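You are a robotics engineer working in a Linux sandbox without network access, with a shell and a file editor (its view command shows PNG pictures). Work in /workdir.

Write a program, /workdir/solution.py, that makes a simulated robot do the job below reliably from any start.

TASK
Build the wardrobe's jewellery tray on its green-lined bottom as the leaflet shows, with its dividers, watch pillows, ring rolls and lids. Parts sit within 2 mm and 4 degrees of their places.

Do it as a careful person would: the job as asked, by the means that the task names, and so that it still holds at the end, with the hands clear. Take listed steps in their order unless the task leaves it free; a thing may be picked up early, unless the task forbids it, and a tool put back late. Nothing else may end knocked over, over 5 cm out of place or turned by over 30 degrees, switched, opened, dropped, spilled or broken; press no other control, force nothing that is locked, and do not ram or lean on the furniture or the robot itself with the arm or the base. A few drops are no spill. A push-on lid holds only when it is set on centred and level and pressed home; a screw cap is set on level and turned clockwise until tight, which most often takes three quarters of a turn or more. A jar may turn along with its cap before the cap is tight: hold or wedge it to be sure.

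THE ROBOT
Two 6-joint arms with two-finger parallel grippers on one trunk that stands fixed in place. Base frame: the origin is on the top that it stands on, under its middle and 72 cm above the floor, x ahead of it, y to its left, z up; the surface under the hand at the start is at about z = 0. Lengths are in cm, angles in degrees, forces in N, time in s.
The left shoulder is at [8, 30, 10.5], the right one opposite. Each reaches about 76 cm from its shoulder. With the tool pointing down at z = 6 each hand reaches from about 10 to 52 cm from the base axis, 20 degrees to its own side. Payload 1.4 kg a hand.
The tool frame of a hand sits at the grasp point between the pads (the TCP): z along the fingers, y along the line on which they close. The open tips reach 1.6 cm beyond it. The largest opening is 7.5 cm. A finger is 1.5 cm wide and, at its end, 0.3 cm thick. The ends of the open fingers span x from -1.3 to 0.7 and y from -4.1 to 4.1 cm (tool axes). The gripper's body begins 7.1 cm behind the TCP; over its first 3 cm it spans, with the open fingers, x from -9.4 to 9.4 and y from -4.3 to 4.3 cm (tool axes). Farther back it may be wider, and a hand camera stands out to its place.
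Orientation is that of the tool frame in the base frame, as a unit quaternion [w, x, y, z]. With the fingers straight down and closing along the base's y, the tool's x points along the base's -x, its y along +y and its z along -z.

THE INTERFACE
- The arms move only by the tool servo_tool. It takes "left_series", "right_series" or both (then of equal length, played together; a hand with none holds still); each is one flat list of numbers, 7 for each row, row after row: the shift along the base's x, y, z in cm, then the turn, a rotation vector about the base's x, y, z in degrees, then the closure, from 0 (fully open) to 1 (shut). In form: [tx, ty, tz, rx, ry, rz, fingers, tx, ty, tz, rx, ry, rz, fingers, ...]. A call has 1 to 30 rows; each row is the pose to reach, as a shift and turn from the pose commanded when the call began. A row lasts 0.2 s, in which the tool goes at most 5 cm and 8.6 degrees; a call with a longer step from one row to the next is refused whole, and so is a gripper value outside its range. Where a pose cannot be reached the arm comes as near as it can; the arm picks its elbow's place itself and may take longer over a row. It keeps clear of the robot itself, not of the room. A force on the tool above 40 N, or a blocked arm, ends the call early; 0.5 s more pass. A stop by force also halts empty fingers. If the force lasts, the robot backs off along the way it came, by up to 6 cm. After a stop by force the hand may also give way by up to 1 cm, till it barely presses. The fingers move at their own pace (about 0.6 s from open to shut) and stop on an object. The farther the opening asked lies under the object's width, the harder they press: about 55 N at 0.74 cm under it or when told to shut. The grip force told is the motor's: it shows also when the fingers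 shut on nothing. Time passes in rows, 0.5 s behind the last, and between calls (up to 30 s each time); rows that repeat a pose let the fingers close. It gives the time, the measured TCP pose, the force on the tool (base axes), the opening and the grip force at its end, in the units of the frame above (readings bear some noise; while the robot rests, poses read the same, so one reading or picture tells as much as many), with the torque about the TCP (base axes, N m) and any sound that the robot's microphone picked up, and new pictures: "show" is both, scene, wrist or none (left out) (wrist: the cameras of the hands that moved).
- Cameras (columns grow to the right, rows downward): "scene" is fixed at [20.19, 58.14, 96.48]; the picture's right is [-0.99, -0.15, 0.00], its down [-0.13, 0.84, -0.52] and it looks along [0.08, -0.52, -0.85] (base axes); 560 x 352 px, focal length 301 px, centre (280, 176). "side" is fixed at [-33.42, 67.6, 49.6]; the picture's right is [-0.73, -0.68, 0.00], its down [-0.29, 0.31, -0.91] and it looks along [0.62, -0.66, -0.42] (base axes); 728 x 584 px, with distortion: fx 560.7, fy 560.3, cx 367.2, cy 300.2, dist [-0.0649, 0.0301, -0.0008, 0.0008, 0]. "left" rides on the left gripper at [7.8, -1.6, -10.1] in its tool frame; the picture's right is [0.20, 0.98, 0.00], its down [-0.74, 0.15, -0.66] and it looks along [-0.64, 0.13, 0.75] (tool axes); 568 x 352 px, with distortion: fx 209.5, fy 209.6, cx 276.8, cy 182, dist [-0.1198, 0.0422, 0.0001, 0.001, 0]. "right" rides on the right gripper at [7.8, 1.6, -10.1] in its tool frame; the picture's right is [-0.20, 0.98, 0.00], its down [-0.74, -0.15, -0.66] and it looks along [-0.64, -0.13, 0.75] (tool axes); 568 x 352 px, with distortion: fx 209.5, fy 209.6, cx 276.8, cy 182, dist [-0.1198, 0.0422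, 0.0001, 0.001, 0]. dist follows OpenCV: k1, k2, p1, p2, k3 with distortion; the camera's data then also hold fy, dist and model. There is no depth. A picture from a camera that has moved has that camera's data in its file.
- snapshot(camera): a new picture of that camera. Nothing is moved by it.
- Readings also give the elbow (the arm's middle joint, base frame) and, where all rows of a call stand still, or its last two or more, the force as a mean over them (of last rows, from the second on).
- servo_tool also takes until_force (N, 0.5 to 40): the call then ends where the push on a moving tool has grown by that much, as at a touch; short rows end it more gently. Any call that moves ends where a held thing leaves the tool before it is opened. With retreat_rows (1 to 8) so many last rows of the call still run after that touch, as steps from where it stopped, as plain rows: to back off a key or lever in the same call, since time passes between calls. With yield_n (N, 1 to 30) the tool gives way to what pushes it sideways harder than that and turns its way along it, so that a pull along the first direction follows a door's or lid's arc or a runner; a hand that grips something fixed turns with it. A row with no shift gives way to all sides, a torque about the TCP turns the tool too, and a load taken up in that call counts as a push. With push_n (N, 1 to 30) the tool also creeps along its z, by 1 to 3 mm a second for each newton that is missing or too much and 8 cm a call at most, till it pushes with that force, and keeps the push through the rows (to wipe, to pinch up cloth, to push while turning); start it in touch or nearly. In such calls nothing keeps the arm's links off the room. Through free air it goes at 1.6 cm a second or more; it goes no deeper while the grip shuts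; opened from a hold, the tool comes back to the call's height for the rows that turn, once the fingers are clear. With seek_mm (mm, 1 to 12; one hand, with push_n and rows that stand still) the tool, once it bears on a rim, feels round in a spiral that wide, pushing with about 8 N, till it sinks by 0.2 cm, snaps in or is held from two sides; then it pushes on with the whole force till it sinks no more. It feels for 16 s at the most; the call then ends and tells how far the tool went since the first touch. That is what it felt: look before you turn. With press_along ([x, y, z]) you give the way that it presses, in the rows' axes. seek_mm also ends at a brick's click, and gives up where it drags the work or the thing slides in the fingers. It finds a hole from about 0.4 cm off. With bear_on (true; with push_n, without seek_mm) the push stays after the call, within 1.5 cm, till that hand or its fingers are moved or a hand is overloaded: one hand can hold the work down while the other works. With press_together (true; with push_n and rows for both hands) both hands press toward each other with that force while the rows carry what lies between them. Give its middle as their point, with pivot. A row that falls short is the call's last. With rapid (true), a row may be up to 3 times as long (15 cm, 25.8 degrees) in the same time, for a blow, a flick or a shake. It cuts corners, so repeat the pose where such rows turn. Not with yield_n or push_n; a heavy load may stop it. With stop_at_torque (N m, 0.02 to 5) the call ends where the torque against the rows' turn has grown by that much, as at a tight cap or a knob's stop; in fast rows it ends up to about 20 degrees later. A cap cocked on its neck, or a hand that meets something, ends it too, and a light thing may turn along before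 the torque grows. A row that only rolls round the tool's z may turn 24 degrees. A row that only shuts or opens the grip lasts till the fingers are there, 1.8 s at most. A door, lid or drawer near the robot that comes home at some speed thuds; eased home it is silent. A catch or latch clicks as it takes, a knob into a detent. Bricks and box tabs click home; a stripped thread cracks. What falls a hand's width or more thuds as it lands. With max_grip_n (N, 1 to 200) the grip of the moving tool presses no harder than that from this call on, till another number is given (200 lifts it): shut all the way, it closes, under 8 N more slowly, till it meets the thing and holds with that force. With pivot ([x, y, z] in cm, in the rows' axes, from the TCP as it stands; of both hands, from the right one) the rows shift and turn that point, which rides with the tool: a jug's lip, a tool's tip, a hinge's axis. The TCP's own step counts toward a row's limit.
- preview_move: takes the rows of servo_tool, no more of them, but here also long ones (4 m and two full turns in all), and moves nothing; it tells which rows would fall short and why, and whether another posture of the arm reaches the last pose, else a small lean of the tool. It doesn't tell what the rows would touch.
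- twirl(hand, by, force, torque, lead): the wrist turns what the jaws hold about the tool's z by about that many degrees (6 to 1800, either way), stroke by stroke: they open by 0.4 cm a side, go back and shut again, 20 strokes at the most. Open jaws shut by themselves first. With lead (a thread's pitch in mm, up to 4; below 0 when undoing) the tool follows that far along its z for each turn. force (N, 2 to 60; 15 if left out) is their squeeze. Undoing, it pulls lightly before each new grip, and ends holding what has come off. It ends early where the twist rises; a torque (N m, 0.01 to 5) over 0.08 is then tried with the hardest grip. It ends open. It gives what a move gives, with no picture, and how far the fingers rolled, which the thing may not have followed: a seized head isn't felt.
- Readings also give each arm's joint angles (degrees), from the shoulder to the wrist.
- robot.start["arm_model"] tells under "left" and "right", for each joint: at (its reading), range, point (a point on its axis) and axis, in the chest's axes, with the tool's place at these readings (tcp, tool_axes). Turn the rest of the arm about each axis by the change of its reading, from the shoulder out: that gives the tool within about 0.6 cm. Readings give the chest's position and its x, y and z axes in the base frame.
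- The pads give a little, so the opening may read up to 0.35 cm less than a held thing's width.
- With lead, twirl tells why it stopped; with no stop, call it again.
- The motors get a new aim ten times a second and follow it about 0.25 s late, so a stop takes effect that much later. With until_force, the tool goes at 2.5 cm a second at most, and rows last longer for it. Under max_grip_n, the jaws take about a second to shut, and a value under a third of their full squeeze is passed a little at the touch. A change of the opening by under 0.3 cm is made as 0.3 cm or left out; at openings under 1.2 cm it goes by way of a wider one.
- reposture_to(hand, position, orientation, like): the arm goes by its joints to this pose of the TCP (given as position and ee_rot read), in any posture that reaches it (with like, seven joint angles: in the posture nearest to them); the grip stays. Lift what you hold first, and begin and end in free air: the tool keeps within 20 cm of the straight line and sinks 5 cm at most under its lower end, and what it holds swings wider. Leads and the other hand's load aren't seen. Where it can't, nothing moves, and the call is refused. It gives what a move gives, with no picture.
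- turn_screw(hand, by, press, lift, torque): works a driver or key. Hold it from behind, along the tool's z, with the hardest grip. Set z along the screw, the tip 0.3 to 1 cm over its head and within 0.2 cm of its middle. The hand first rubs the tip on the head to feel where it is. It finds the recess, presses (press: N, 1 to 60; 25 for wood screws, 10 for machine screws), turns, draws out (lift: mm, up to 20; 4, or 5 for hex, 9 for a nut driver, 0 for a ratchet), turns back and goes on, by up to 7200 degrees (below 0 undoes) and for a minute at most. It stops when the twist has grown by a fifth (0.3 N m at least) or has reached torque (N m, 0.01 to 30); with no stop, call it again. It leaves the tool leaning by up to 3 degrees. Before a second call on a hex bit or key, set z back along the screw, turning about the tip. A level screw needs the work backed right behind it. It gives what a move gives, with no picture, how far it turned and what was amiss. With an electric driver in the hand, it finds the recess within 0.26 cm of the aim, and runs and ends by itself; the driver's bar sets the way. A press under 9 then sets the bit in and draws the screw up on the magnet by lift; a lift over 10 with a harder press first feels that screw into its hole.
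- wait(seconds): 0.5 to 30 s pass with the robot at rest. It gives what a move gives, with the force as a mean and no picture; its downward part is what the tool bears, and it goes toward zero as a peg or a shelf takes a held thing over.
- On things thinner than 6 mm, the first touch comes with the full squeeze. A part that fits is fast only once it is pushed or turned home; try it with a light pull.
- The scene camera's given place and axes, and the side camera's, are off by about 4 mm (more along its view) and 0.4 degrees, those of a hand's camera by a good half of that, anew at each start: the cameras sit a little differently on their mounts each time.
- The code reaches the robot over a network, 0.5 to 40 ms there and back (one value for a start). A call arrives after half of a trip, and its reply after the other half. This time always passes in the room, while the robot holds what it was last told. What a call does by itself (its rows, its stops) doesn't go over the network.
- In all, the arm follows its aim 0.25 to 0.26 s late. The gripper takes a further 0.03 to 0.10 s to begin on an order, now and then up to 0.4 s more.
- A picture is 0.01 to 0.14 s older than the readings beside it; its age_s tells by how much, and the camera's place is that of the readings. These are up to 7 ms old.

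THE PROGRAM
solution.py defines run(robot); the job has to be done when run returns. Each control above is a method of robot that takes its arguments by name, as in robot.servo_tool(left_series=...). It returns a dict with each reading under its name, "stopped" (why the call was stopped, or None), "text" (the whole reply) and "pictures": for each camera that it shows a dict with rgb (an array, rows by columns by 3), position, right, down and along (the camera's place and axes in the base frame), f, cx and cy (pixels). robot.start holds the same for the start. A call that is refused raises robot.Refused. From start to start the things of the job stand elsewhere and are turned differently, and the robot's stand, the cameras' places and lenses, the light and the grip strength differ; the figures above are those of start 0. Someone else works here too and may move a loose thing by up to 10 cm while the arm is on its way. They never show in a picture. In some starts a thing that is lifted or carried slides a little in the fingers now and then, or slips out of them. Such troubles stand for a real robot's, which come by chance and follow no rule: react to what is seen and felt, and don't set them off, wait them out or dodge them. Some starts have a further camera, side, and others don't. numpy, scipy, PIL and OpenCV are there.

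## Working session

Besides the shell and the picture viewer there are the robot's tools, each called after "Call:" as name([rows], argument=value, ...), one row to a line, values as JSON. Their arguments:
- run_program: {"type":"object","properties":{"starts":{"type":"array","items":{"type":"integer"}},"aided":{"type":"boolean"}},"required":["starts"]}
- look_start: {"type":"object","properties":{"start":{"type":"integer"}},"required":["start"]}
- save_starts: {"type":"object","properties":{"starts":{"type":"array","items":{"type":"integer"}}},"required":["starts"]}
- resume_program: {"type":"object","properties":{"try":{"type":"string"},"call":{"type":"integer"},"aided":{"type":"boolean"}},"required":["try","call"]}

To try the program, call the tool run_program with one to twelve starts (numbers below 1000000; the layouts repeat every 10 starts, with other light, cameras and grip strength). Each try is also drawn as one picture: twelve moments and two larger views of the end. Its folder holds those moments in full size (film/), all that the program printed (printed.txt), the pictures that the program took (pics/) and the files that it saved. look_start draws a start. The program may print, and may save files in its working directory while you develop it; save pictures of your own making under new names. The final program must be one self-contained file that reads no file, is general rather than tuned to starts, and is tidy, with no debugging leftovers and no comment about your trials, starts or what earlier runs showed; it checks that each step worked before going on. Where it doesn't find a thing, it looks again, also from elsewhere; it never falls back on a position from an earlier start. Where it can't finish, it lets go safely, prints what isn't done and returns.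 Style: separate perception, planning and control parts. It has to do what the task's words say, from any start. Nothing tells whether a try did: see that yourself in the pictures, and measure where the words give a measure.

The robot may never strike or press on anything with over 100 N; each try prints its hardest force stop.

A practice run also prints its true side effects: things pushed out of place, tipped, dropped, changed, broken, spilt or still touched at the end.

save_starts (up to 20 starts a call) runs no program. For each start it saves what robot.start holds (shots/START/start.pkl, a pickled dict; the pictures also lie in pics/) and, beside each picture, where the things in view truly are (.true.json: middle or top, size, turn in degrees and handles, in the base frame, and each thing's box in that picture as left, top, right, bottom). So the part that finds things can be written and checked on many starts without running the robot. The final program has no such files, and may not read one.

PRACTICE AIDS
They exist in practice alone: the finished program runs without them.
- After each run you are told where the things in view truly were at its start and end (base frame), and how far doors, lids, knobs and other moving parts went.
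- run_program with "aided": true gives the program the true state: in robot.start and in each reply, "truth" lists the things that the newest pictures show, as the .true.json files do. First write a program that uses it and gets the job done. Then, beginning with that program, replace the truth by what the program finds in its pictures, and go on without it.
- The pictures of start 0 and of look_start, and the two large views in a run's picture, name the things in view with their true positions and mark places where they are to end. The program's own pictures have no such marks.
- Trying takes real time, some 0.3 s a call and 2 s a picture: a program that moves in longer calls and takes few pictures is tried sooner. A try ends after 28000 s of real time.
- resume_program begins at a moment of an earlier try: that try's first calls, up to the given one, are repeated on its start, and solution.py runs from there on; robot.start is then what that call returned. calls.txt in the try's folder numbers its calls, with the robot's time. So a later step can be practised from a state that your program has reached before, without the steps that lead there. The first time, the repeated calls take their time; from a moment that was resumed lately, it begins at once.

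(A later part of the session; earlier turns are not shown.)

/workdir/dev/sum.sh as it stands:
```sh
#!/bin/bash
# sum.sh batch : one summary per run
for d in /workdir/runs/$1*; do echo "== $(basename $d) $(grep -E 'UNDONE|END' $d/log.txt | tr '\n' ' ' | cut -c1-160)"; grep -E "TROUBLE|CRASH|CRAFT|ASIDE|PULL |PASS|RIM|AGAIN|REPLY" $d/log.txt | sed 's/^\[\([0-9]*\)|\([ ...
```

```bash
cd /workdir; ls; dev/sum.sh 051 20; python dev/err.py 051
```

```text
body.py
build.py
dev
exlib.py
exlib2.py
kin.py
log.txt
pics
runs
shots
solution.py
src
start0
tmp
tools.py
== 051_start166 [535|206|1273] UNDONE [535|206|1273] END 1944s 
64|28 PASS 18.19 -1.62 24.00 stand;83|34 ASIDE long wall;359|137 TROUBLE the ring roll is not where it was;
== 051_start169 [544|217|1262] UNDONE [544|217|1262] END 2005s 
251|102 push_home 0 4.61 4.27 AGAIN;284|116 push_home 0 4.40 4.29 AGAIN;
== 051_start170 [512|201|1236] UNDONE [512|201|1236] END 1988s 
51|25 push_home 0 0.96 0.49 AGAIN;58|27 TROUBLE a long wall does not sit in its place;92|41 start_far_end 0 0.43 0.04 AGAIN;130|54 start_far_end 0 0.44 0.05 AGAIN;
wpi 0.06 E(-0.1 -0.2 0.0 tilt 0) == 051_start171 [473|186|1165] UNDONE [473|186|1165] END 1879s 
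213|84 start_far_end 0 1.33 1.17 AGAIN;
== 051_start172 [467|185|1136] UNDONE [467|185|1136] END 1856s 
172|71 push_home 0 4.44 4.35 AGAIN;
== 051_start173 [444|176|1053] UNDONE [444|176|1053] END 1691s 

== 051_start174 [503|204|1160] UNDONE [503|204|1160] END 1869s 
108|46 PULL 47.86 24.04 1.16;191|81 push_home 0 4.64 4.28 AGAIN;
wpi 0.10 E(0.1 0.2 0.0 tilt 0) == 051_start175 [500|197|1170] UNDONE [500|197|1170] END 1855s 

== 051_start177 [531|211|1238] UNDONE [531|211|1238] END 2019s 
127|53 PULL 40.33 27.15 1.23;205|86 push_home 0 4.52 4.33 AGAIN;234|98 push_home 0 4.54 4.34 AGAIN;
== 051_start178 [654|253|1588] UNDONE [654|253|1588] END 2357s 
155|63 REPLY stopped in row 7 (left hand): the held thing left the tool; the commanded pose is now the measure;155|63 TROUBLE the left arm was stopped: stopped in row 7 (left hand): the held thing left the tool; the comma;207|83 REPLY stopped in row 8 (left hand): the held thing left the tool; the commanded pose is now the measure;207|83 TROUBLE the left arm was stopped: stopped in row 8 (left hand): the held thing left the tool; the comma;290|115 TROUBLE the long divider is not where it was;312|124 PASS 31.83 -6.96 13.73 fit;340|135 start_far_end 0 1.43 1.14 AGAIN;346|137 push_home 0 4.52 4.15 AGAIN;
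051_start166 r0(-0.06 0.02|0.06) r1(-0.05 0.08|0.09) w0(-0.05 -0.08|0.09) w1(-0.05 -0.02|0.06)
051_start169 r0(0.01 0.07|0.07) r1(0.03 -0.02|0.04) w0(-0.09 0.06|0.11) w1(-0.08 -0.07|0.11)
051_start170 r0(-0.05 -0.03|0.05) r1(0.04 -0.07|0.08) w0(-0.10 -0.11|0.15) w1(-0.03 -0.05|0.06)
051_start171 r0(0.09 -0.04|0.09) r1(0.11 0.02|0.12) w0(0.03 0.09|0.09) w1(-0.12 0.01|0.12)
051_start172 r0(-0.08 0.04|0.08) r1(0.08 -0.00|0.08) w0(0.02 -0.10|0.10) w1(-0.11 -0.07|0.13)
051_start173 r0(-0.04 0.02|0.04) r1(-0.01 -0.02|0.02) w0(0.08 0.10|0.12) w1(0.08 0.00|0.08)
051_start174 r0(-0.14 -0.06|0.15) r1(-0.05 -0.05|0.07) w0(0.10 0.12|0.16) w1(-0.03 0.12|0.13)
051_start175 r0(-0.05 0.05|0.07) r1(-0.11 0.01|0.11) w0(0.07 -0.15|0.17) w1(0.07 0.01|0.07)
051_start177 r0(0.03 -0.05|0.06) r1(0.05 -0.01|0.05) w0(0.05 0.10|0.11) w1(0.04 0.04|0.06)
051_start178 r0(0.09 -0.07|0.11) r1(0.07 -0.02|0.07) w0(-0.10 -0.11|0.15) w1(-0.05 0.00|0.05)
cell lid           n 20 rms x 0.052 y 0.068  max 0.15  >.17: 0 >.2: 0
lined tray bottom  n 10 rms x 0.035 y 0.027  max 0.07  >.17: 0 >.2: 0
long divider       n 20 rms x 0.029 y 0.036  max 0.08  >.17: 0 >.2: 0
long tray wall     n 20 rms x 0.028 y 0.023  max 0.07  >.17: 0 >.2: 0
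ring roll          n 20 rms x 0.069 y 0.044  max 0.15  >.17: 0 >.2: 0
short divider      n 20 rms x 0.028 y 0.039  max 0.08  >.17: 0 >.2: 0
short tray wall    n 20 rms x 0.037 y 0.029  max 0.08  >.17: 0 >.2: 0
watch pillow       n 20 rms x 0.073 y 0.084  max 0.17  >.17: 0 >.2: 0
```

```bash
cd /workdir; cat build.py; python build.py; wc -l solution.py; awk 'length>100' solution.py | wc -l; grep -nE "open\(|pickle|truth|imwrite|imread|np\.load|os\.|start [0-9]|trial|earlier run|debug|DEBUG|TODO" solution.py | head -20; python -c "import solution; print('ok')"; grep -n "MOST_TROUBLES" solution.py; python -m pyflakes solution.py 2>&1 | head
```

```text
import sys,glob; sys.path.insert(0,'/workdir')
src=''.join(open(f).read() for f in sorted(glob.glob('/workdir/src/[0-9]*.py')))
if len(sys.argv)>1:
    from tools import truth
    keep=('name','centre','yaw','tilt','foot_top_z')
    src+='\nALLTRUE=%r\n'%{s:[{k:t[k] for k in keep} for t in truth(s)+truth(s+10)] for s in range(10)}
    src+='RESUME=%r\n'%(sys.argv[2] if len(sys.argv)>2 else None)
    src+=open('/workdir/dev/aid.py').read()+open('/workdir/dev/hooks.py').read()+open('/workdir/dev/%s.py'%sys.argv[1]).read()
compile(src,'solution.py','exec'); open('/workdir/solution.py','w').write(src)
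2902 solution.py
0
1702:        for trial in range(1500):
1703:            way = ways[trial] if trial < len(ways) else self.varied(kept)
1708:            if least - len(best) / 400 < .04 + (trial > len(ways)) * trial / 2500:
1850:    def is_open(self):
2042:                        if not Route(planner, None, kind, [place], 9).is_open()), None)
2858:        elif route.is_open():
ok
2598:MOST_STEPS, MOST_TROUBLES = 120, 25
2883:                if self.troubles > MOST_TROUBLES:
python3.13: No module named pyflakes
```

```bash
cd /workdir; sed -n 1,330p solution.py
```

```text
"""Builds the jewellery tray with two arms.

The file has four parts: models (geometry, the kit, the arms), perception (finding and
tracking things in the pictures), planning (grasps and paths) and control (the moves
and the job). Lengths are in cm, angles in degrees, and poses are 4 x 4 matrices.
"""
import itertools
from collections import namedtuple
from functools import cache, cached_property
from types import SimpleNamespace

import cv2
import numpy as np
from scipy import ndimage
from scipy.spatial import ConvexHull
from scipy.spatial.distance import cdist
from scipy.spatial.transform import Rotation

SIDES = ('left', 'right')
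X, Y, Z = range(3)
norm = np.linalg.norm


class Trouble(Exception):
    """A step did not work out."""


def other_side(side):
    return SIDES[1 - SIDES.index(side)]


# ======================================================================================
# Models: poses
# ======================================================================================

def rot(vector):
    return cv2.Rodrigues(np.radians(np.asarray(vector, float)))[0]


def rotvec(matrix):
    return Rotation.from_matrix(matrix).as_rotvec(degrees=True)


def pose(position=(0, 0, 0), rotation=np.eye(3)):
    T = np.eye(4)
    T[:3, :3], T[:3, 3] = rotation, position
    return T


def shift(x=0, y=0, z=0):
    return pose((x, y, z))


def turn(axis, angles):
    """The rotation about one axis, for one angle or for an array of them."""
    angles = np.radians(angles)
    i, j = (axis + 1) % 3, (axis + 2) % 3
    T = np.zeros(np.shape(angles) + (4, 4))
    T[..., axis, axis] = T[..., 3, 3] = 1
    T[..., i, i] = T[..., j, j] = np.cos(angles)
    T[..., j, i] = np.sin(angles)
    T[..., i, j] = -T[..., j, i]
    return T


def flat(x, y, z, yaw):
    return shift(x, y, z) @ turn(Z, yaw)


def inv(T):
    return np.linalg.inv(T)


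def apply(T, points):
    return np.asarray(points, float) @ T[:3, :3].T + T[:3, 3]


def apply_each(poses, points):
    return points @ np.swapaxes(poses[..., :3, :3], -1, -2) + poses[..., None, :3, 3]


def nudge(T, step):
    """Shifts a pose and turns it about its own origin, both in its parent's axes."""
    return pose(T[:3, 3] + step[:3], rot(step[3:]) @ T[:3, :3])


def difference(A, B):
    """The step that nudges pose B onto pose A."""
    return np.r_[A[:3, 3] - B[:3, 3], rotvec(A[:3, :3] @ B[:3, :3].T)]


def between(A, B, shares):
    """Poses on the straight way from A to B."""
    step = difference(B, A)
    return np.array([nudge(A, share * step) for share in shares])


def screws(axes, origin):
    """Turns a nudge in these axes about this origin into a twist about the base origin."""
    return np.block([[axes, np.radians(np.cross(origin, axes.T).T)], [np.zeros((3, 3)), axes]])


def heading(T):
    return np.degrees(np.arctan2(T[1, 0], T[0, 0]))


def is_upright(T):
    return T[Z, Z] > .8


def grid(*axes):
    return np.array(list(itertools.product(*axes)), float)


HALF_TURN = turn(Z, 180)


# ======================================================================================
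# Models: the kit
# ======================================================================================

TABLE, WALNUT, GREEN, PINE, RED, CREAM, BRASS, UNKNOWN = range(8)


class Solid:
    """A convex piece of one material; a smooth one has no edges but its outline."""

    def __init__(self, cloud, material, smooth=False):
        hull = ConvexHull(cloud)
        self.material, self.smooth = material, smooth
        self.cloud = hull.points[hull.vertices]
        self.planes = np.unique(hull.equations.round(5), axis=0)
        self.low, self.high = self.cloud.min(0), self.cloud.max(0)

    def distance(self, points):
        """How far points are outside a box or a wedge; below zero inside."""
        beyond = points @ self.planes[:, :3].T + self.planes[:, 3]
        return norm(np.maximum(beyond, 0), axis=-1) + np.minimum(beyond.max(-1), 0)


def box(x, y, z, material):
    """A box from three ranges; a single number is a size about the origin."""
    return Solid(grid(*[(-r / 2, r / 2) if np.isscalar(r) else r for r in (x, y, z)]), material)


def peg(x, y, rings, material):
    angles = np.linspace(0, 2 * np.pi, 16, endpoint=False)
    return Solid([(x + r * np.cos(a), y + r * np.sin(a), z) for r, z in rings for a in angles],
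                 material, smooth=True)


def cushion(size, radius, material):
    corner = np.array([v for v in grid(*[(0, .42, 1)] * 3) if v.max() == 1])
    corner = np.array(size) / 2 - radius + radius * corner / norm(corner, axis=1)[:, None]
    cloud = np.vstack([corner * signs for signs in grid(*[(-1, 1)] * 3)])
    return Solid(cloud + (0, 0, size[Z] / 2), material, smooth=True)


def between_cuts(length, cuts):
    """What is left of a length after cuts (middle, width) on both sides of its middle."""
    ends = sorted(s * middle + e * width / 2 for middle, width in cuts
                  for s in (-1, 1) for e in (-1, 1))
    ends = [-length / 2, *ends, length / 2]
    return list(zip(ends[::2], ends[1::2]))


class Shape:
    """Solids that form one thing, and fewer that bound it for the arms to keep clear of."""

    def __init__(self, solids, bounds=None):
        self.solids = solids
        self.low = np.min([s.low for s in solids], 0)
        self.high = np.max([s.high for s in solids], 0)
        self.size, self.middle = self.high - self.low, (self.high + self.low) / 2
        self.bounds = bounds or [box(*zip(self.low, self.high), UNKNOWN)]

    def distance(self, points):
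        return np.min([bound.distance(points) for bound in self.bounds], 0)

    @cached_property
    def edges(self, spacing=.3):
        """Rows of point and step along those edges that the joined boxes still have."""
        boxes = [s for s in self.solids if len(s.cloud) == 8 and s.material != UNKNOWN]
        rows = [np.zeros((0, 6))]
        for solid, axis, corner in itertools.product(boxes, range(3), grid((0, 1), (0, 1))):
            size, across = solid.high - solid.low, [(axis + 1) % 3, (axis + 2) % 3]
            if size[axis] < .2:
                continue
            count = max(2, int(size[axis] / spacing))
            step = np.eye(3)[axis] * size[axis] / count
            points = solid.low + np.outer(np.arange(count) + .5, step)
            points[:, across] += corner * size[across]
            around = np.full((4, count), -1)
            for materials, side in zip(around, ((-1, -1), (1, -1), (1, 1), (-1, 1))):
                probe = points.copy()
                probe[:, across] += .004 * np.array(side)
                for other in boxes:
                    materials[((probe > other.low) & (probe < other.high)).all(1)] = other.material
            a, b, c, d = around
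            level = ((a == b) & (c == d)) | ((a == d) & (b == c))
            rows.append(np.c_[points, np.tile(step, (count, 1))][~level & (around.min(0) < 0)])
        return np.unique(np.vstack(rows).round(4), axis=0)

    def corners(self):
        return grid(*zip(self.low, self.high))

    @cached_property
    def skin(self):
        """Points on the edges of the bounding box."""
        corners = self.corners()
        return np.vstack([np.linspace(a, b, 2 + int(norm(a - b) / 1.2))
                          for a, b in itertools.combinations(corners, 2) if (a != b).sum() == 1])


def wall(length, thickness, grooves):
    back, cut, front = -thickness / 2, thickness / 2 - .4, thickness / 2
    return [box(length, (back, cut), (0, 4.5), WALNUT)] + \
        [box(x, (cut, front), (0, 4.5), WALNUT) for x in between_cuts(length, grooves)]


def divider(length, notch_at, whole, notched):
    return [box(length, .6, whole, PINE)] + \
        [box(x, .6, notched, PINE) for x in between_cuts(length, [(notch_at, .68)])]


SLOTS, SLOT_FLOOR = (-6.75, -2.25, 2.25, 6.75), .9


def holder(length):
    """A plate with two combs; the boards stand in them along its x."""
    rails = [sorted(s * np.array([length / 2 - 2.3, length / 2 - .8])) for s in (-1, 1)]
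    teeth = between_cuts(17.5, [(y, 1) for y in SLOTS if y > 0])
    plate = box(length, 17.5, (0, .6), PINE)
    return Shape([plate] + [box(x, 17.5, (.6, .9), PINE) for x in rails]
                 + [box(x, y, (.9, 2.1), PINE) for x in rails for y in teeth],
                 bounds=[plate] + [box(x, 17.5, (.6, 2.1), PINE) for x in rails])


FLOOR, WALL_TOP, DIVIDER_TOP = .9, 5.4, 4.5     # heights in the tray's frame
PINS = grid((-8.5, 8.5), (-8.9, 8.9), (FLOOR + .9,))


def lined_bottom():
    plate, lining = box(27, 19, (0, FLOOR), WALNUT), box(23.7, 16.5, (FLOOR, FLOOR + .04), GREEN)
    pins = [peg(x, y, [(.3, FLOOR), (.3, top - .15), (.18, top)], PINE) for x, y, top in PINS]
    return Shape([plate, lining] + pins,
                 bounds=[plate] + [box(*zip(pin.low, pin.high), PINE) for pin in pins])


BOTTOM, LONG_WALL, SHORT_WALL, LONG_DIVIDER, SHORT_DIVIDER, ROLL, PILLOW, LID = KIT = (
    'bottom', 'long wall', 'short wall', 'long divider', 'short divider', 'ring roll',
    'watch pillow', 'lid')
LONG_HOLDER, SHORT_HOLDER = HOLDERS = 'long holder', 'short holder'
LEAFLET = 'leaflet'
BOARDS = (LONG_WALL, SHORT_WALL, LONG_DIVIDER, SHORT_DIVIDER)
IN_GROOVES = (SHORT_WALL, LONG_DIVIDER, SHORT_DIVIDER)
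CUSHIONS = (ROLL, PILLOW)
HELD_IN = dict(zip(BOARDS, HOLDERS * 2))

# Each origin is under the thing's middle; x is along its length and grooves face +y.
SHAPES = {kind: Shape(solids) for kind, solids in {
    LONG_WALL: wall(27, 1.2, [(12.4, 1.08), (4.2, .68)]),
    SHORT_WALL: wall(17.32, 1, [(2.9, .68)]),
    LONG_DIVIDER: divider(24.52, 4.2, (0, 1.8), (1.8, 3.6)),
    SHORT_DIVIDER: divider(17.32, 2.9, (1.8, 3.6), (0, 1.8)),
    ROLL: [cushion((7.6, 2.5, 3.2), .83, RED)],
    PILLOW: [cushion((7.2, 5, 3.8), 1.1, CREAM)],
    LID: [box(7.66, 4.95, (0, .6), WALNUT), box(8.3, 4.95, (.6, 1), WALNUT),
          peg(0, 0, [(.6, 1), (.6, 2.6)], BRASS)],
}.items()}
EASEL = [Solid([(x, y, z) for x in (-21, 21) for y, z in ((-11.75, 0), (11.75, 0), (8, 23.6),
                                                          (11.75, 23.6))], UNKNOWN)]
SHAPES.update({BOTTOM: lined_bottom(), LONG_HOLDER: holder(20), SHORT_HOLDER: holder(14),
               LEAFLET: Shape(EASEL, EASEL)})


def marks(*groups):
    return np.vstack([np.c_[grid(*where), np.tile(normal, (len(grid(*where)), 1))]
                      for *where, normal in groups])


# Points in the grooves, notches and holes that tell which way round a board is, each with the
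# normal of its face.
MARKS = {
    LONG_WALL: marks(((-12.4, -4.2, 4.2, 12.4), (.6,), (.7, 2.2, 3.8), (0, 1, 0)),
                     ((-12.4, -4.2, 4.2, 12.4), (.42,), (4.5,), (0, 0, 1)),
                     ((-12.4, -4.2, 4.2, 12.4), (.42,), (0,), (0, 0, -1)),
                     ((-8.5, 8.5), (-.1, 0, .1), (0,), (0, 0, -1))),
    SHORT_WALL: marks(((-2.9, 2.9), (.5,), (.7, 2.2, 3.8), (0, 1, 0)),
                      ((-2.9, 2.9), (.32,), (4.5,), (0, 0, 1)),
                      ((-2.9, 2.9), (.32,), (0,), (0, 0, -1))),
    LONG_DIVIDER: marks(*[((-4.2, 4.2), (.3 * s,), (2.4, 3), (0, s, 0)) for s in (-1, 1)]),
    SHORT_DIVIDER: marks(*[((-2.9, 2.9), (.3 * s,), (.6, 1.2), (0, s, 0)) for s in (-1, 1)]),
}


def pair(x, y, z, yaw):
    return [flat(x, y, z, yaw), flat(-x, -y, z, yaw + 180)]


# The places in the tray's frame, in the leaflet's order.
PLACES = {
    LONG_WALL: pair(0, -8.9, FLOOR, 0),
    SHORT_WALL: pair(12.4, 0, FLOOR, 90),
    LONG_DIVIDER: pair(0, -2.9, FLOOR, 0),
    SHORT_DIVIDER: pair(4.2, 0, FLOOR, 90),
    ROLL: pair(0, -1.28, FLOOR, 0),
    PILLOW: pair(8.2, 0, FLOOR, 0),
    LID: pair(0, -5.75, DIVIDER_TOP - .6, 0),
}

# How far above its place a part first meets the tray.
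ENTRY = {LONG_WALL: .9, SHORT_WALL: 4.5, LONG_DIVIDER: 4.5, SHORT_DIVIDER: 4.5,
         ROLL: 3.6, PILLOW: 4.5, LID: 1.5}


def seats(kind, places):
    """The poses that a part may have in some places; a wall has its grooves inward."""
    ways = [np.eye(4)] if kind in (LONG_WALL, SHORT_WALL) else [np.eye(4), HALF_TURN]
    return [place @ way for place in places for way in ways]


def seat_of(kind, T):
    """The seat in which a part lies, going by its pose in the tray's frame, or None. A board
    may still stand high in it, and where its ends are does not show if they are in grooves."""
    corners, slack = SHAPES[kind].corners(), .7 if kind in CUSHIONS else .35
    for seat in seats(kind, PLACES[kind]):
        errors = apply(inv(seat) @ T, corners) - corners
        errors[:, X] -= errors[:, X].clip(-1, 1) * (kind in IN_GROOVES)
        errors[:, Z] -= errors[:, Z].clip(-.3, .8 * ENTRY[kind] * (kind in BOARDS))
```

Call:
run_program(starts=[180,181,182,183,184,185,186,187,188,189])

```text
start 180: the program ran to its end; ended at 1150 s after 487 calls; force stops 0; side effects: none; picture: runs/052_start180/film.png
truly, at the start (base frame, cm): lined tray bottom middle [24.9, -1.6, 1.2], turned -160.0 degrees; long tray wall middle [22.2, 34.3, 3.2], turned -83.0 degrees; short tray wall middle [27.6, -24.2, 3.2], turned -179.0 degrees; long divider middle [31.1, 35.4, 2.7], turned -83.0 degrees; short divider middle [27.7, -33.2, 2.7], turned 1.0 degrees; watch pillow middle [55.3, 31.2, 1.9], turned -100.0 degrees; ring roll middle [29.1, -53.5, 1.6], turned -97.0 degrees; cell lid middle [42.7, -24.0, 1.3], turned -95.0 degrees; long tray wall middle [26.6, 34.9, 3.2], turned 97.0 degrees; short tray wall middle [27.6, -28.7, 3.2], turned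 1.0 degrees; long divider middle [35.6, 36.0, 2.7], turned -83.0 degrees; short divider middle [27.7, -37.7, 2.7], turned 1.0 degrees; watch pillow middle [53.1, 7.4, 1.9], turned 46.0 degrees; ring roll middle [34.7, -51.8, 1.6], turned -85.0 degrees; cell lid middle [41.3, -45.9, 1.3], turned 100.0 degrees; long board holder middle [28.9, 35.1, 1.1], turned -83.0 degrees
truly, at the end (base frame, cm): lined tray bottom middle [24.8, -1.6, 1.2], turned -160.0 degrees; long tray wall middle [21.7, 6.8, 3.5], turned -160.0 degrees; short tray wall middle [13.1, -5.8, 3.5], turned -70.0 degrees; long divider middle [25.8, -4.2, 3.0], turned -160.0 degrees; short divider middle [20.8, -3.0, 3.0], turned 110.0 degrees; watch pillow middle [17.0, -4.3, 3.1], turned 20.0 degrees; ring roll middle [25.3, -2.7, 2.8], turned 20.0 degrees; cell lid middle [26.7, -7.0, 5.5], turned -159.0 degrees; long tray wall middle [27.9, -9.9, 3.5], turned 20.0 degrees; short tray wall middle [36.4, 2.8, 3.5], turned 110.0 degrees; long divider middle [23.8, 1.2, 3.0], turned -160.0 degrees; short divider middle [28.7, -0.1, 3.0], turned 110.0 degrees; watch pillow middle [32.5, 1.4, 3.1], turned 20.0 degrees; ring roll middle [24.3, -0.3, 2.8], turned 20.0 degrees; cell lid middle [22.8, 3.9, 5.5], turned -160.0 degrees; long board holder middle [28.8, 35.1, 1.1], turned -83.0 degrees
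Trouble: the right arm was stopped: stopped in row 7 (right hand): the held thing left the tool; the commanded pose is now the measured one.
Trouble: the ring roll is not where it was.
The tray is built.

start 181: the program ran to its end; ended at 1437 s after 575 calls; force stops 0; side effects: none; picture: runs/052_start181/film.png
truly, at the start (base frame, cm): lined tray bottom middle [32.5, -9.0, 1.2], turned -176.0 degrees; short tray wall middle [30.7, -38.5, 3.2], turned 177.0 degrees; long divider middle [33.6, 18.9, 2.7], turned -97.0 degrees; short divider middle [30.3, -47.5, 2.7], turned -3.0 degrees; watch pillow middle [59.2, 19.2, 1.9], turned 81.0 degrees; ring roll middle [12.1, -47.8, 1.6], turned -161.0 degrees; cell lid middle [45.0, -41.1, 1.3], turned -83.0 degrees; long tray wall middle [12.0, 5.3, 2.3], turned 72.0 degrees; short tray wall middle [30.5, -43.0, 3.2], turned -3.0 degrees; long divider middle [38.1, 18.3, 2.7], turned -97.0 degrees; short divider middle [30.1, -52.0, 2.7], turned -3.0 degrees; watch pillow middle [57.3, 7.8, 1.9], turned -148.0 degrees; ring roll middle [13.1, -59.1, 1.6], turned -105.0 degrees; cell lid middle [25.4, -68.8, 1.3], turned 177.0 degrees; long board holder middle [31.4, 19.1, 1.1], turned -97.0 degrees; short board holder middle [30.4, -45.2, 1.1], turned -93.0 degrees
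truly, at the end (base frame, cm): lined tray bottom middle [32.5, -9.0, 1.2], turned -176.0 degrees; long tray wall middle [33.1, -17.9, 3.5], turned 4.0 degrees; short tray wall middle [20.1, -9.8, 3.5], turned -86.0 degrees; long divider middle [32.3, -6.1, 3.0], turned 4.0 degrees; short divider middle [28.3, -9.3, 3.0], turned 94.0 degrees; watch pillow middle [40.6, -8.4, 3.1], turned 4.0 degrees; ring roll middle [32.3, -7.7, 2.8], turned 4.0 degrees; cell lid middle [32.9, -14.8, 5.5], turned 4.0 degrees; long tray wall middle [31.9, -0.2, 3.5], turned -176.0 degrees; short tray wall middle [44.9, -8.2, 3.5], turned 94.0 degrees; long divider middle [32.7, -11.9, 3.0], turned 4.0 degrees; short divider middle [36.7, -8.7, 3.0], turned 94.0 degrees; watch pillow middle [24.4, -9.4, 3.1], turned -176.0 degrees; ring roll middle [32.6, -10.3, 2.8], turned 4.0 degrees; cell lid middle [32.1, -3.2, 5.5], turned -176.0 degrees; short board holder middle [30.4, -45.1, 1.1], turned -92.0 degrees
Trouble: the left arm was stopped: stopped in row 6 (left hand): the held thing left the tool; the commanded pose is now the measured one.
Trouble: the fingers missed the watch pillow.
Trouble: the lid is not where it was.
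The tray is built.

start 182: the program ran to its end; ended at 1131 s after 462 calls; force stops 0; side effects: none; picture: runs/052_start182/film.png
truly, at the start (base frame, cm): lined tray bottom middle [31.7, 13.2, 1.2], turned -93.0 degrees; long tray wall middle [15.1, 46.5, 2.3], turned -77.0 degrees; short tray wall middle [26.5, -7.1, 3.2], turned 180.0 degrees; long divider middle [36.6, 50.1, 2.7], turned -89.0 degrees; short divider middle [26.5, -16.1, 2.7], turned 0.0 degrees; watch pillow middle [62.9, 34.3, 1.9], turned 74.0 degrees; ring roll middle [12.5, 10.3, 1.6], turned -11.0 degrees; cell lid middle [55.6, 21.5, 1.3], turned -67.0 degrees; long tray wall middle [32.1, 50.0, 3.2], turned 91.0 degrees; short tray wall middle [26.5, -11.6, 3.2], turned 0.0 degrees; long divider middle [41.1, 50.2, 2.7], turned -89.0 degrees; short divider middle [26.5, -20.6, 2.7], turned 0.0 degrees; watch pillow middle [47.8, 32.7, 1.9], turned -19.0 degrees; ring roll middle [20.8, -29.8, 1.6], turned -95.0 degrees; cell lid middle [57.0, 9.9, 1.3], turned 91.0 degrees; long board holder middle [34.4, 50.0, 1.1], turned -89.0 degrees
truly, at the end (base frame, cm): lined tray bottom middle [31.7, 13.2, 1.2], turned -93.0 degrees; long tray wall middle [40.6, 12.7, 3.5], turned 87.0 degrees; short tray wall middle [32.5, 25.6, 3.5], turned 177.0 degrees; long divider middle [28.8, 13.4, 3.0], turned 87.0 degrees; short divider middle [32.0, 17.4, 3.0], turned 177.0 degrees; watch pillow middle [31.2, 5.0, 3.1], turned 86.0 degrees; ring roll middle [30.4, 13.3, 2.8], turned -93.0 degrees; cell lid middle [37.5, 12.8, 5.5], turned -93.0 degrees; long tray wall middle [22.7, 13.7, 3.5], turned -93.0 degrees; short tray wall middle [31.0, 0.8, 3.5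], turned -3.0 degrees; long divider middle [34.6, 13.0, 3.0], turned 87.0 degrees; short divider middle [31.5, 9.0, 3.0], turned -3.0 degrees; watch pillow middle [32.1, 21.3, 3.1], turned 87.0 degrees; ring roll middle [33.0, 13.2, 2.8], turned -93.0 degrees; cell lid middle [25.8, 13.5, 5.5], turned 87.0 degrees; long board holder middle [34.2, 50.0, 1.1], turned -89.0 degrees
truly, parts that move: brown sample box right back ear turns from 90 (shut) to 0 (open) degrees: 0 at the start, 0 to 0 on the way, 0 at the end
The tray is built.

start 183: the program ran to its end; ended at 1078 s after 446 calls; force stops 0; side effects: none; picture: runs/052_start183/film.png
truly, at the start (base frame, cm): lined tray bottom middle [28.9, -22.8, 1.2], turned -91.0 degrees; long tray wall middle [55.6, 9.7, 2.3], turned -87.0 degrees; short tray wall middle [22.4, -45.0, 3.2], turned -171.0 degrees; long divider middle [19.7, 9.1, 2.7], turned -102.0 degrees; short divider middle [23.8, -53.9, 2.7], turned 9.0 degrees; watch pillow middle [41.3, 14.2, 1.9], turned 116.0 degrees; ring roll middle [3.1, -48.2, 1.6], turned -49.0 degrees; cell lid middle [47.7, -25.2, 1.3], turned 75.0 degrees; long tray wall middle [15.3, 10.1, 3.2], turned 78.0 degrees; short tray wall middle [23.1, -49.5, 3.2], turned 9.0 degrees; long divider middle [24.1, 8.2, 2.7], turned -102.0 degrees; short divider middle [24.5, -58.3, 2.7], turned 9.0 degrees; watch pillow middle [4.6, -10.7, 1.9], turned 170.0 degrees; ring roll middle [24.2, -71.1, 1.6], turned -33.0 degrees; cell lid middle [37.6, -45.4, 1.3], turned -86.0 degrees; short board holder middle [23.5, -51.7, 1.1], turned -81.0 degrees
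truly, at the end (base frame, cm): lined tray bottom middle [28.9, -22.8, 1.2], turned -91.0 degrees; long tray wall middle [20.0, -22.7, 3.5], turned -91.0 degrees; short tray wall middle [29.0, -10.4, 3.5], turned 179.0 degrees; long divider middle [31.8, -22.9, 3.0], turned -91.0 degrees; short divider middle [28.8, -27.0, 3.0], turned -1.0 degrees; watch pillow middle [28.8, -31.0, 3.1], turned -90.0 degrees; ring roll middle [30.2, -22.8, 2.8], turned 89.0 degrees; cell lid middle [23.1, -22.8, 5.5], turned 89.0 degrees; long tray wall middle [37.8, -22.9, 3.5], turned 89.0 degrees; short tray wall middle [28.7, -35.2, 3.5], turned -1.0 degrees; long divider middle [26.0, -22.8, 3.0], turned -91.0 degrees; short divider middle [28.9, -18.6, 3.0], turned -1.0 degrees; watch pillow middle [28.9, -14.6, 3.1], turned -91.0 degrees; ring roll middle [27.6, -22.7, 2.8], turned 89.0 degrees; cell lid middle [34.7, -22.9, 5.5], turned -91.0 degrees; short board holder middle [23.4, -51.5, 1.1], turned -81.0 degrees
The tray is built.

start 184: the program ran to its end; ended at 1161 s after 495 calls; force stops 0; side effects: none; picture: runs/052_start184/film.png
truly, at the start (base frame, cm): lined tray bottom middle [48.2, 24.6, 1.2], turned -169.0 degrees; long tray wall middle [14.0, 55.0, 3.2], turned -85.0 degrees; short tray wall middle [30.7, 2.2, 3.2], turned 176.0 degrees; long divider middle [23.0, 55.7, 2.7], turned -85.0 degrees; short divider middle [30.0, -6.7, 2.7], turned -4.0 degrees; watch pillow middle [37.9, 64.1, 1.9], turned 127.0 degrees; ring roll middle [28.4, -19.5, 1.6], turned 148.0 degrees; cell lid middle [14.1, 1.4, 1.3], turned 105.0 degrees; long tray wall middle [18.5, 55.3, 3.2], turned 95.0 degrees; short tray wall middle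 [30.3, -2.2, 3.2], turned -4.0 degrees; long divider middle [27.5, 56.1, 2.7], turned -85.0 degrees; short divider middle [29.7, -11.2, 2.7], turned -4.0 degrees; watch pillow middle [15.2, 19.8, 1.9], turned 97.0 degrees; ring roll middle [31.5, -27.4, 1.6], turned 20.0 degrees; cell lid middle [42.8, -10.1, 1.3], turned -93.0 degrees; leaflet middle [59.9, -10.0, 11.8], turned -90.0 degrees
truly, at the end (base frame, cm): lined tray bottom middle [41.1, 21.4, 1.2], turned -170.0 degrees; long tray wall middle [39.6, 30.2, 3.5], turned -170.0 degrees; short tray wall middle [53.3, 23.5, 3.5], turned 100.0 degrees; long divider middle [40.6, 24.3, 3.0], turned -170.0 degrees; short divider middle [36.9, 20.7, 3.0], turned -80.0 degrees; watch pillow middle [33.0, 20.1, 3.1], turned -170.0 degrees; ring roll middle [40.9, 22.6, 2.8], turned -170.0 degrees; cell lid middle [40.0, 27.1, 5.5], turned 10.0 degrees; long tray wall middle [42.6, 12.6, 3.5], turned 10.0 degrees; short tray wall middle [28.8, 19.3, 3.5], turned -80.0 degrees; long divider middle [41.5, 18.6, 3.0], turned -170.0 degrees; short divider middle [45.2, 22.1, 3.0], turned -80.0 degrees; watch pillow middle [49.0, 22.8, 3.1], turned 10.0 degrees; ring roll middle [41.3, 20.1, 2.8], turned 10.0 degrees; cell lid middle [42.0, 15.6, 5.5], turned 10.0 degrees; long board holder middle [20.7, 55.5, 1.1], turned -85.0 degrees
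The tray is built.

start 185: the program ran to its end; ended at 1179 s after 496 calls; force stops 0; side effects: none; picture: runs/052_start185/film.png
truly, at the start (base frame, cm): lined tray bottom middle [31.9, 22.5, 1.2], turned -91.0 degrees; long tray wall middle [22.3, 54.4, 3.2], turned -87.0 degrees; short tray wall middle [36.0, -2.6, 3.2], turned 154.0 degrees; long divider middle [31.2, 54.9, 2.7], turned -87.0 degrees; short divider middle [32.0, -10.7, 2.7], turned -26.0 degrees; watch pillow middle [56.2, 55.5, 1.9], turned -123.0 degrees; ring roll middle [16.1, 16.5, 1.6], turned -71.0 degrees; cell lid middle [54.0, 25.8, 1.3], turned 145.0 degrees; long tray wall middle [5.8, 53.2, 2.3], turned 45.0 degrees; short tray wall middle [34.0, -6.6, 3.2], turned -26.0 degrees; long divider middle [35.7, 55.1, 2.7], turned -87.0 degrees; short divider middle [30.1, -14.7, 2.7], turned -26.0 degrees; watch pillow middle [53.5, 35.9, 1.9], turned -76.0 degrees; ring roll middle [21.2, -26.4, 1.6], turned 171.0 degrees; cell lid middle [41.5, -28.6, 1.3], turned 71.0 degrees; short board holder middle [33.0, -8.6, 1.1], turned -116.0 degrees
truly, at the end (base frame, cm): lined tray bottom middle [32.0, 22.5, 1.2], turned -91.0 degrees; long tray wall middle [41.0, 22.3, 3.5], turned 89.0 degrees; short tray wall middle [32.2, 34.9, 3.5], turned 179.0 degrees; long divider middle [34.9, 22.4, 3.0], turned 89.0 degrees; short divider middle [32.0, 26.7, 3.0], turned -1.0 degrees; watch pillow middle [31.9, 14.2, 3.1], turned 90.0 degrees; ring roll middle [30.7, 22.6, 2.8], turned -91.0 degrees; cell lid middle [26.2, 22.5, 5.5], turned 89.0 degrees; long tray wall middle [23.1, 22.6, 3.5], turned -91.0 degrees; short tray wall middle [31.8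, 10.1, 3.5], turned -1.0 degrees; long divider middle [29.1, 22.5, 3.0], turned 89.0 degrees; short divider middle [31.9, 18.3, 3.0], turned -1.0 degrees; watch pillow middle [32.1, 30.6, 3.1], turned -91.0 degrees; ring roll middle [33.3, 22.5, 2.8], turned 89.0 degrees; cell lid middle [37.9, 22.4, 5.5], turned 89.0 degrees; long board holder middle [29.0, 54.7, 1.1], turned -87.0 degrees
The tray is built.

start 186: the program ran to its end; ended at 1396 s after 563 calls; force stops 0; side effects: none; picture: runs/052_start186/film.png
truly, at the start (base frame, cm): lined tray bottom middle [33.1, 22.5, 1.2], turned -90.0 degrees; long tray wall middle [4.0, 63.7, 0.6], turned -107.0 degrees; short tray wall middle [18.2, -0.2, 3.2], turned -162.0 degrees; long divider middle [17.1, 53.4, 2.7], turned -113.0 degrees; short divider middle [20.9, -8.8, 2.7], turned 18.0 degrees; watch pillow middle [51.7, 55.1, 1.9], turned 94.0 degrees; ring roll middle [7.6, 14.4, 1.6], turned -151.0 degrees; cell lid middle [44.7, 2.5, 1.3], turned -92.0 degrees; long tray wall middle [13.0, 55.2, 3.2], turned 67.0 degrees; short tray wall middle [19.6, -4.5, 3.2], turned 18.0 degrees; long divider middle [21.3, 51.7, 2.7], turned -113.0 degrees; short divider middle [22.3, -13.1, 2.7], turned 18.0 degrees; watch pillow middle [49.8, 42.2, 1.9], turned 2.0 degrees; ring roll middle [40.4, -23.4, 1.6], turned -69.0 degrees; cell lid middle [36.0, -8.7, 1.3], turned -77.0 degrees; short board holder middle [20.2, -6.7, 1.1], turned -72.0 degrees
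truly, at the end (base frame, cm): lined tray bottom middle [33.1, 22.5, 1.2], turned -90.0 degrees; long tray wall middle [42.0, 22.5, 3.5], turned 90.0 degrees; short tray wall middle [33.1, 34.9, 3.5], turned 180.0 degrees; long divider middle [30.2, 22.6, 3.0], turned 90.0 degrees; short divider middle [33.1, 26.8, 3.0], turned 180.0 degrees; watch pillow middle [33.2, 30.8, 3.1], turned 90.0 degrees; ring roll middle [31.8, 22.5, 2.8], turned 90.0 degrees; cell lid middle [27.3, 22.6, 5.5], turned -90.0 degrees; long tray wall middle [24.2, 22.6, 3.5], turned -90.0 degrees; short tray wall middle [33.1, 10.1, 3.5], turned 0.0 degrees; long divider middle [36.0, 22.6, 3.0], turned 90.0 degrees; short divider middle [33.1, 18.4, 3.0], turned 180.0 degrees; watch pillow middle [33.2, 14.3, 3.1], turned -90.0 degrees; ring roll middle [34.4, 22.5, 2.8], turned -90.0 degrees; cell lid middle [38.9, 22.5, 5.5], turned 90.0 degrees; long board holder middle [15.3, 54.1, 1.1], turned -112.0 degrees
Trouble: the long divider has shifted in the fingers.
Trouble: the ring roll is not where it was.
Trouble: a short divider does not sit in its place.
The tray is built.

start 187: the program ran to its end; ended at 1350 s after 592 calls; force stops 0; side effects: none; picture: runs/052_start187/film.png
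truly, at the start (base frame, cm): lined tray bottom middle [40.6, 27.2, 1.2], turned 5.0 degrees; long tray wall middle [24.4, 55.3, 3.2], turned -91.0 degrees; short tray wall middle [30.1, 2.6, 3.2], turned -177.0 degrees; long divider middle [33.4, 55.2, 2.7], turned -91.0 degrees; short divider middle [30.5, -6.4, 2.7], turned 3.0 degrees; watch pillow middle [47.4, 43.9, 1.9], turned -162.0 degrees; ring roll middle [12.5, 7.3, 1.6], turned -129.0 degrees; cell lid middle [43.5, 3.0, 1.3], turned -90.0 degrees; long tray wall middle [4.4, 46.9, 2.3], turned 143.0 degrees; short tray wall middle [30.3, -1.9, 3.2], turned 3.0 degrees; long divider middle [37.9, 55.1, 2.7], turned -91.0 degrees; short divider middle [30.7, -10.9, 2.7], turned 3.0 degrees; watch pillow middle [57.0, 56.4, 1.9], turned -31.0 degrees; ring roll middle [28.3, -30.1, 1.6], turned -122.0 degrees; cell lid middle [34.6, -21.2, 1.3], turned -179.0 degrees; long board holder middle [31.2, 55.2, 1.1], turned -91.0 degrees
truly, at the end (base frame, cm): lined tray bottom middle [38.3, 25.8, 1.2], turned 7.0 degrees; long tray wall middle [37.2, 34.7, 3.5], turned -173.0 degrees; short tray wall middle [26.0, 24.3, 3.5], turned -83.0 degrees; long divider middle [37.9, 28.7, 3.0], turned -173.0 degrees; short divider middle [34.1, 25.3, 3.0], turned -83.0 degrees; watch pillow middle [30.2, 24.8, 3.1], turned -173.0 degrees; ring roll middle [38.1, 27.1, 2.8], turned 7.0 degrees; cell lid middle [37.6, 31.6, 5.5], turned -173.0 degrees; long tray wall middle [39.3, 17.0, 3.5], turned 7.0 degrees; short tray wall middle [50.6, 27.2, 3.5], turned 97.0 degrees; long divider middle [38.6, 22.9, 3.0], turned -173.0 degrees; short divider middle [42.5, 26.3, 3.0], turned -83.0 degrees; watch pillow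 middle [46.5, 26.8, 3.1], turned 6.0 degrees; ring roll middle [38.4, 24.6, 2.8], turned 7.0 degrees; cell lid middle [38.9, 20.1, 5.5], turned -173.0 degrees; long board holder middle [31.1, 55.2, 1.1], turned -90.0 degrees
Trouble: the ring roll is not where it was.
The tray is built.

start 188: the program ran to its end; ended at 1204 s after 503 calls; force stops 0; side effects: none; picture: runs/052_start188/film.png
truly, at the start (base frame, cm): lined tray bottom middle [26.5, 22.7, 1.2], turned 86.0 degrees; long tray wall middle [8.7, 52.5, 2.3], turned 55.0 degrees; short tray wall middle [25.9, 2.3, 3.2], turned -176.0 degrees; long divider middle [31.0, 56.9, 2.7], turned -98.0 degrees; short divider middle [26.4, -6.7, 2.7], turned 4.0 degrees; watch pillow middle [43.2, 55.2, 1.9], turned -92.0 degrees; ring roll middle [30.9, -23.0, 1.6], turned -39.0 degrees; cell lid middle [43.5, 3.0, 1.3], turned -90.0 degrees; long tray wall middle [53.4, 37.3, 2.3], turned 96.0 degrees; short tray wall middle [26.2, -2.2, 3.2], turned 4.0 degrees; long divider middle [35.4, 56.2, 2.7], turned -98.0 degrees; short divider middle [26.7, -11.2, 2.7], turned 4.0 degrees; watch pillow middle [60.9, 51.3, 1.9], turned -114.0 degrees; ring roll middle [41.9, -28.8, 1.6], turned -38.0 degrees; cell lid middle [43.4, -10.5, 1.3], turned -96.0 degrees; long board holder middle [28.7, 57.2, 1.1], turned -98.0 degrees
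truly, at the end (base frame, cm): lined tray bottom middle [26.5, 22.8, 1.2], turned 86.0 degrees; long tray wall middle [35.4, 22.1, 3.5], turned 86.0 degrees; short tray wall middle [27.4, 35.1, 3.5], turned 176.0 degrees; long divider middle [29.4, 22.5, 3.0], turned 86.0 degrees; short divider middle [26.2, 18.6, 3.0], turned -4.0 degrees; watch pillow middle [25.9, 14.5, 3.1], turned 86.0 degrees; ring roll middle [27.8, 22.7, 2.8], turned 86.0 degrees; cell lid middle [32.3, 22.4, 5.5], turned 86.0 degrees; long tray wall middle [17.6, 23.4, 3.5], turned -94.0 degrees; short tray wall middle [25.6, 10.4, 3.5], turned -4.0 degrees; long divider middle [23.6, 23.0, 3.0], turned 86.0 degrees; short divider middle [26.8, 26.9, 3.0], turned 176.0 degrees; watch pillow middle [27.0, 31.0, 3.1], turned -93.0 degrees; ring roll middle [25.2, 22.8, 2.8], turned 86.0 degrees; cell lid middle [20.7, 23.2, 5.5], turned -94.0 degrees; long board holder middle [28.7, 57.2, 1.1], turned -98.0 degrees
truly, parts that move: brown sample box right side turns from 90 (shut) to 0 (open) degrees: 0 at the start, 0 to 0 on the way, 0 at the end; brown sample box right back ear turns from 90 (shut) to 0 (open) degrees: 0 at the start, 0 to 0 on the way, 0 at the end
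The tray is built.

start 189: the program ran to its end; ended at 1600 s after 628 calls; force stops 0; side effects: none; picture: runs/052_start189/film.png
truly, at the start (base frame, cm): lined tray bottom middle [29.0, 20.0, 1.2], turned 10.0 degrees; long tray wall middle [18.8, 54.4, 3.2], turned -86.0 degrees; short tray wall middle [23.7, -7.1, 3.2], turned 158.0 degrees; long divider middle [27.8, 55.1, 2.7], turned -86.0 degrees; short divider middle [20.2, -15.4, 2.7], turned -22.0 degrees; watch pillow middle [44.2, 57.1, 1.9], turned 3.0 degrees; ring roll middle [23.7, -33.7, 1.6], turned -156.0 degrees; cell lid middle [38.7, -2.1, 1.3], turned -90.0 degrees; long tray wall middle [1.6, 49.1, 2.3], turned 73.0 degrees; short tray wall middle [21.9, -11.2, 3.2], turned -22.0 degrees; long divider middle [32.3, 55.4, 2.7], turned -86.0 degrees; short divider middle [18.5, -19.6, 2.7], turned -22.0 degrees; watch pillow middle [49.4, 38.7, 1.9], turned 69.0 degrees; ring roll middle [36.7, -23.7, 1.6], turned 46.0 degrees; cell lid middle [38.6, -12.0, 1.3], turned -92.0 degrees; leaflet middle [56.3, -17.4, 11.8], turned -93.0 degrees
truly, at the end (base frame, cm): lined tray bottom middle [29.0, 20.0, 1.2], turned 10.0 degrees; long tray wall middle [30.5, 11.2, 3.5], turned 10.0 degrees; short tray wall middle [41.1, 22.2, 3.5], turned 100.0 degrees; long divider middle [28.4, 22.8, 3.0], turned -170.0 degrees; short divider middle [24.8, 19.2, 3.0], turned -80.0 degrees; watch pillow middle [37.0, 21.4, 3.1], turned 12.0 degrees; ring roll middle [28.8, 21.3, 2.8], turned 10.0 degrees; cell lid middle [27.9, 25.7, 5.5], turned -170.0 degrees; long tray wall middle [27.4, 28.7, 3.5], turned -170.0 degrees; short tray wall middle [16.7, 17.7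, 3.5], turned -80.0 degrees; long divider middle [29.5, 17.1, 3.0], turned -170.0 degrees; short divider middle [33.1, 20.7, 3.0], turned -80.0 degrees; watch pillow middle [20.9, 18.4, 3.1], turned 10.0 degrees; ring roll middle [29.2, 18.7, 2.8], turned -170.0 degrees; cell lid middle [29.9, 14.3, 5.5], turned 10.0 degrees; long board holder middle [25.4, 54.9, 1.1], turned -86.0 degrees
Trouble: the left arm was stopped: stopped in row 7 (left hand): the held thing left the tool; the commanded pose is now the measured one.
Trouble: the long divider is not where it was.
Trouble: a long divider is missing.
The tray is built.
```

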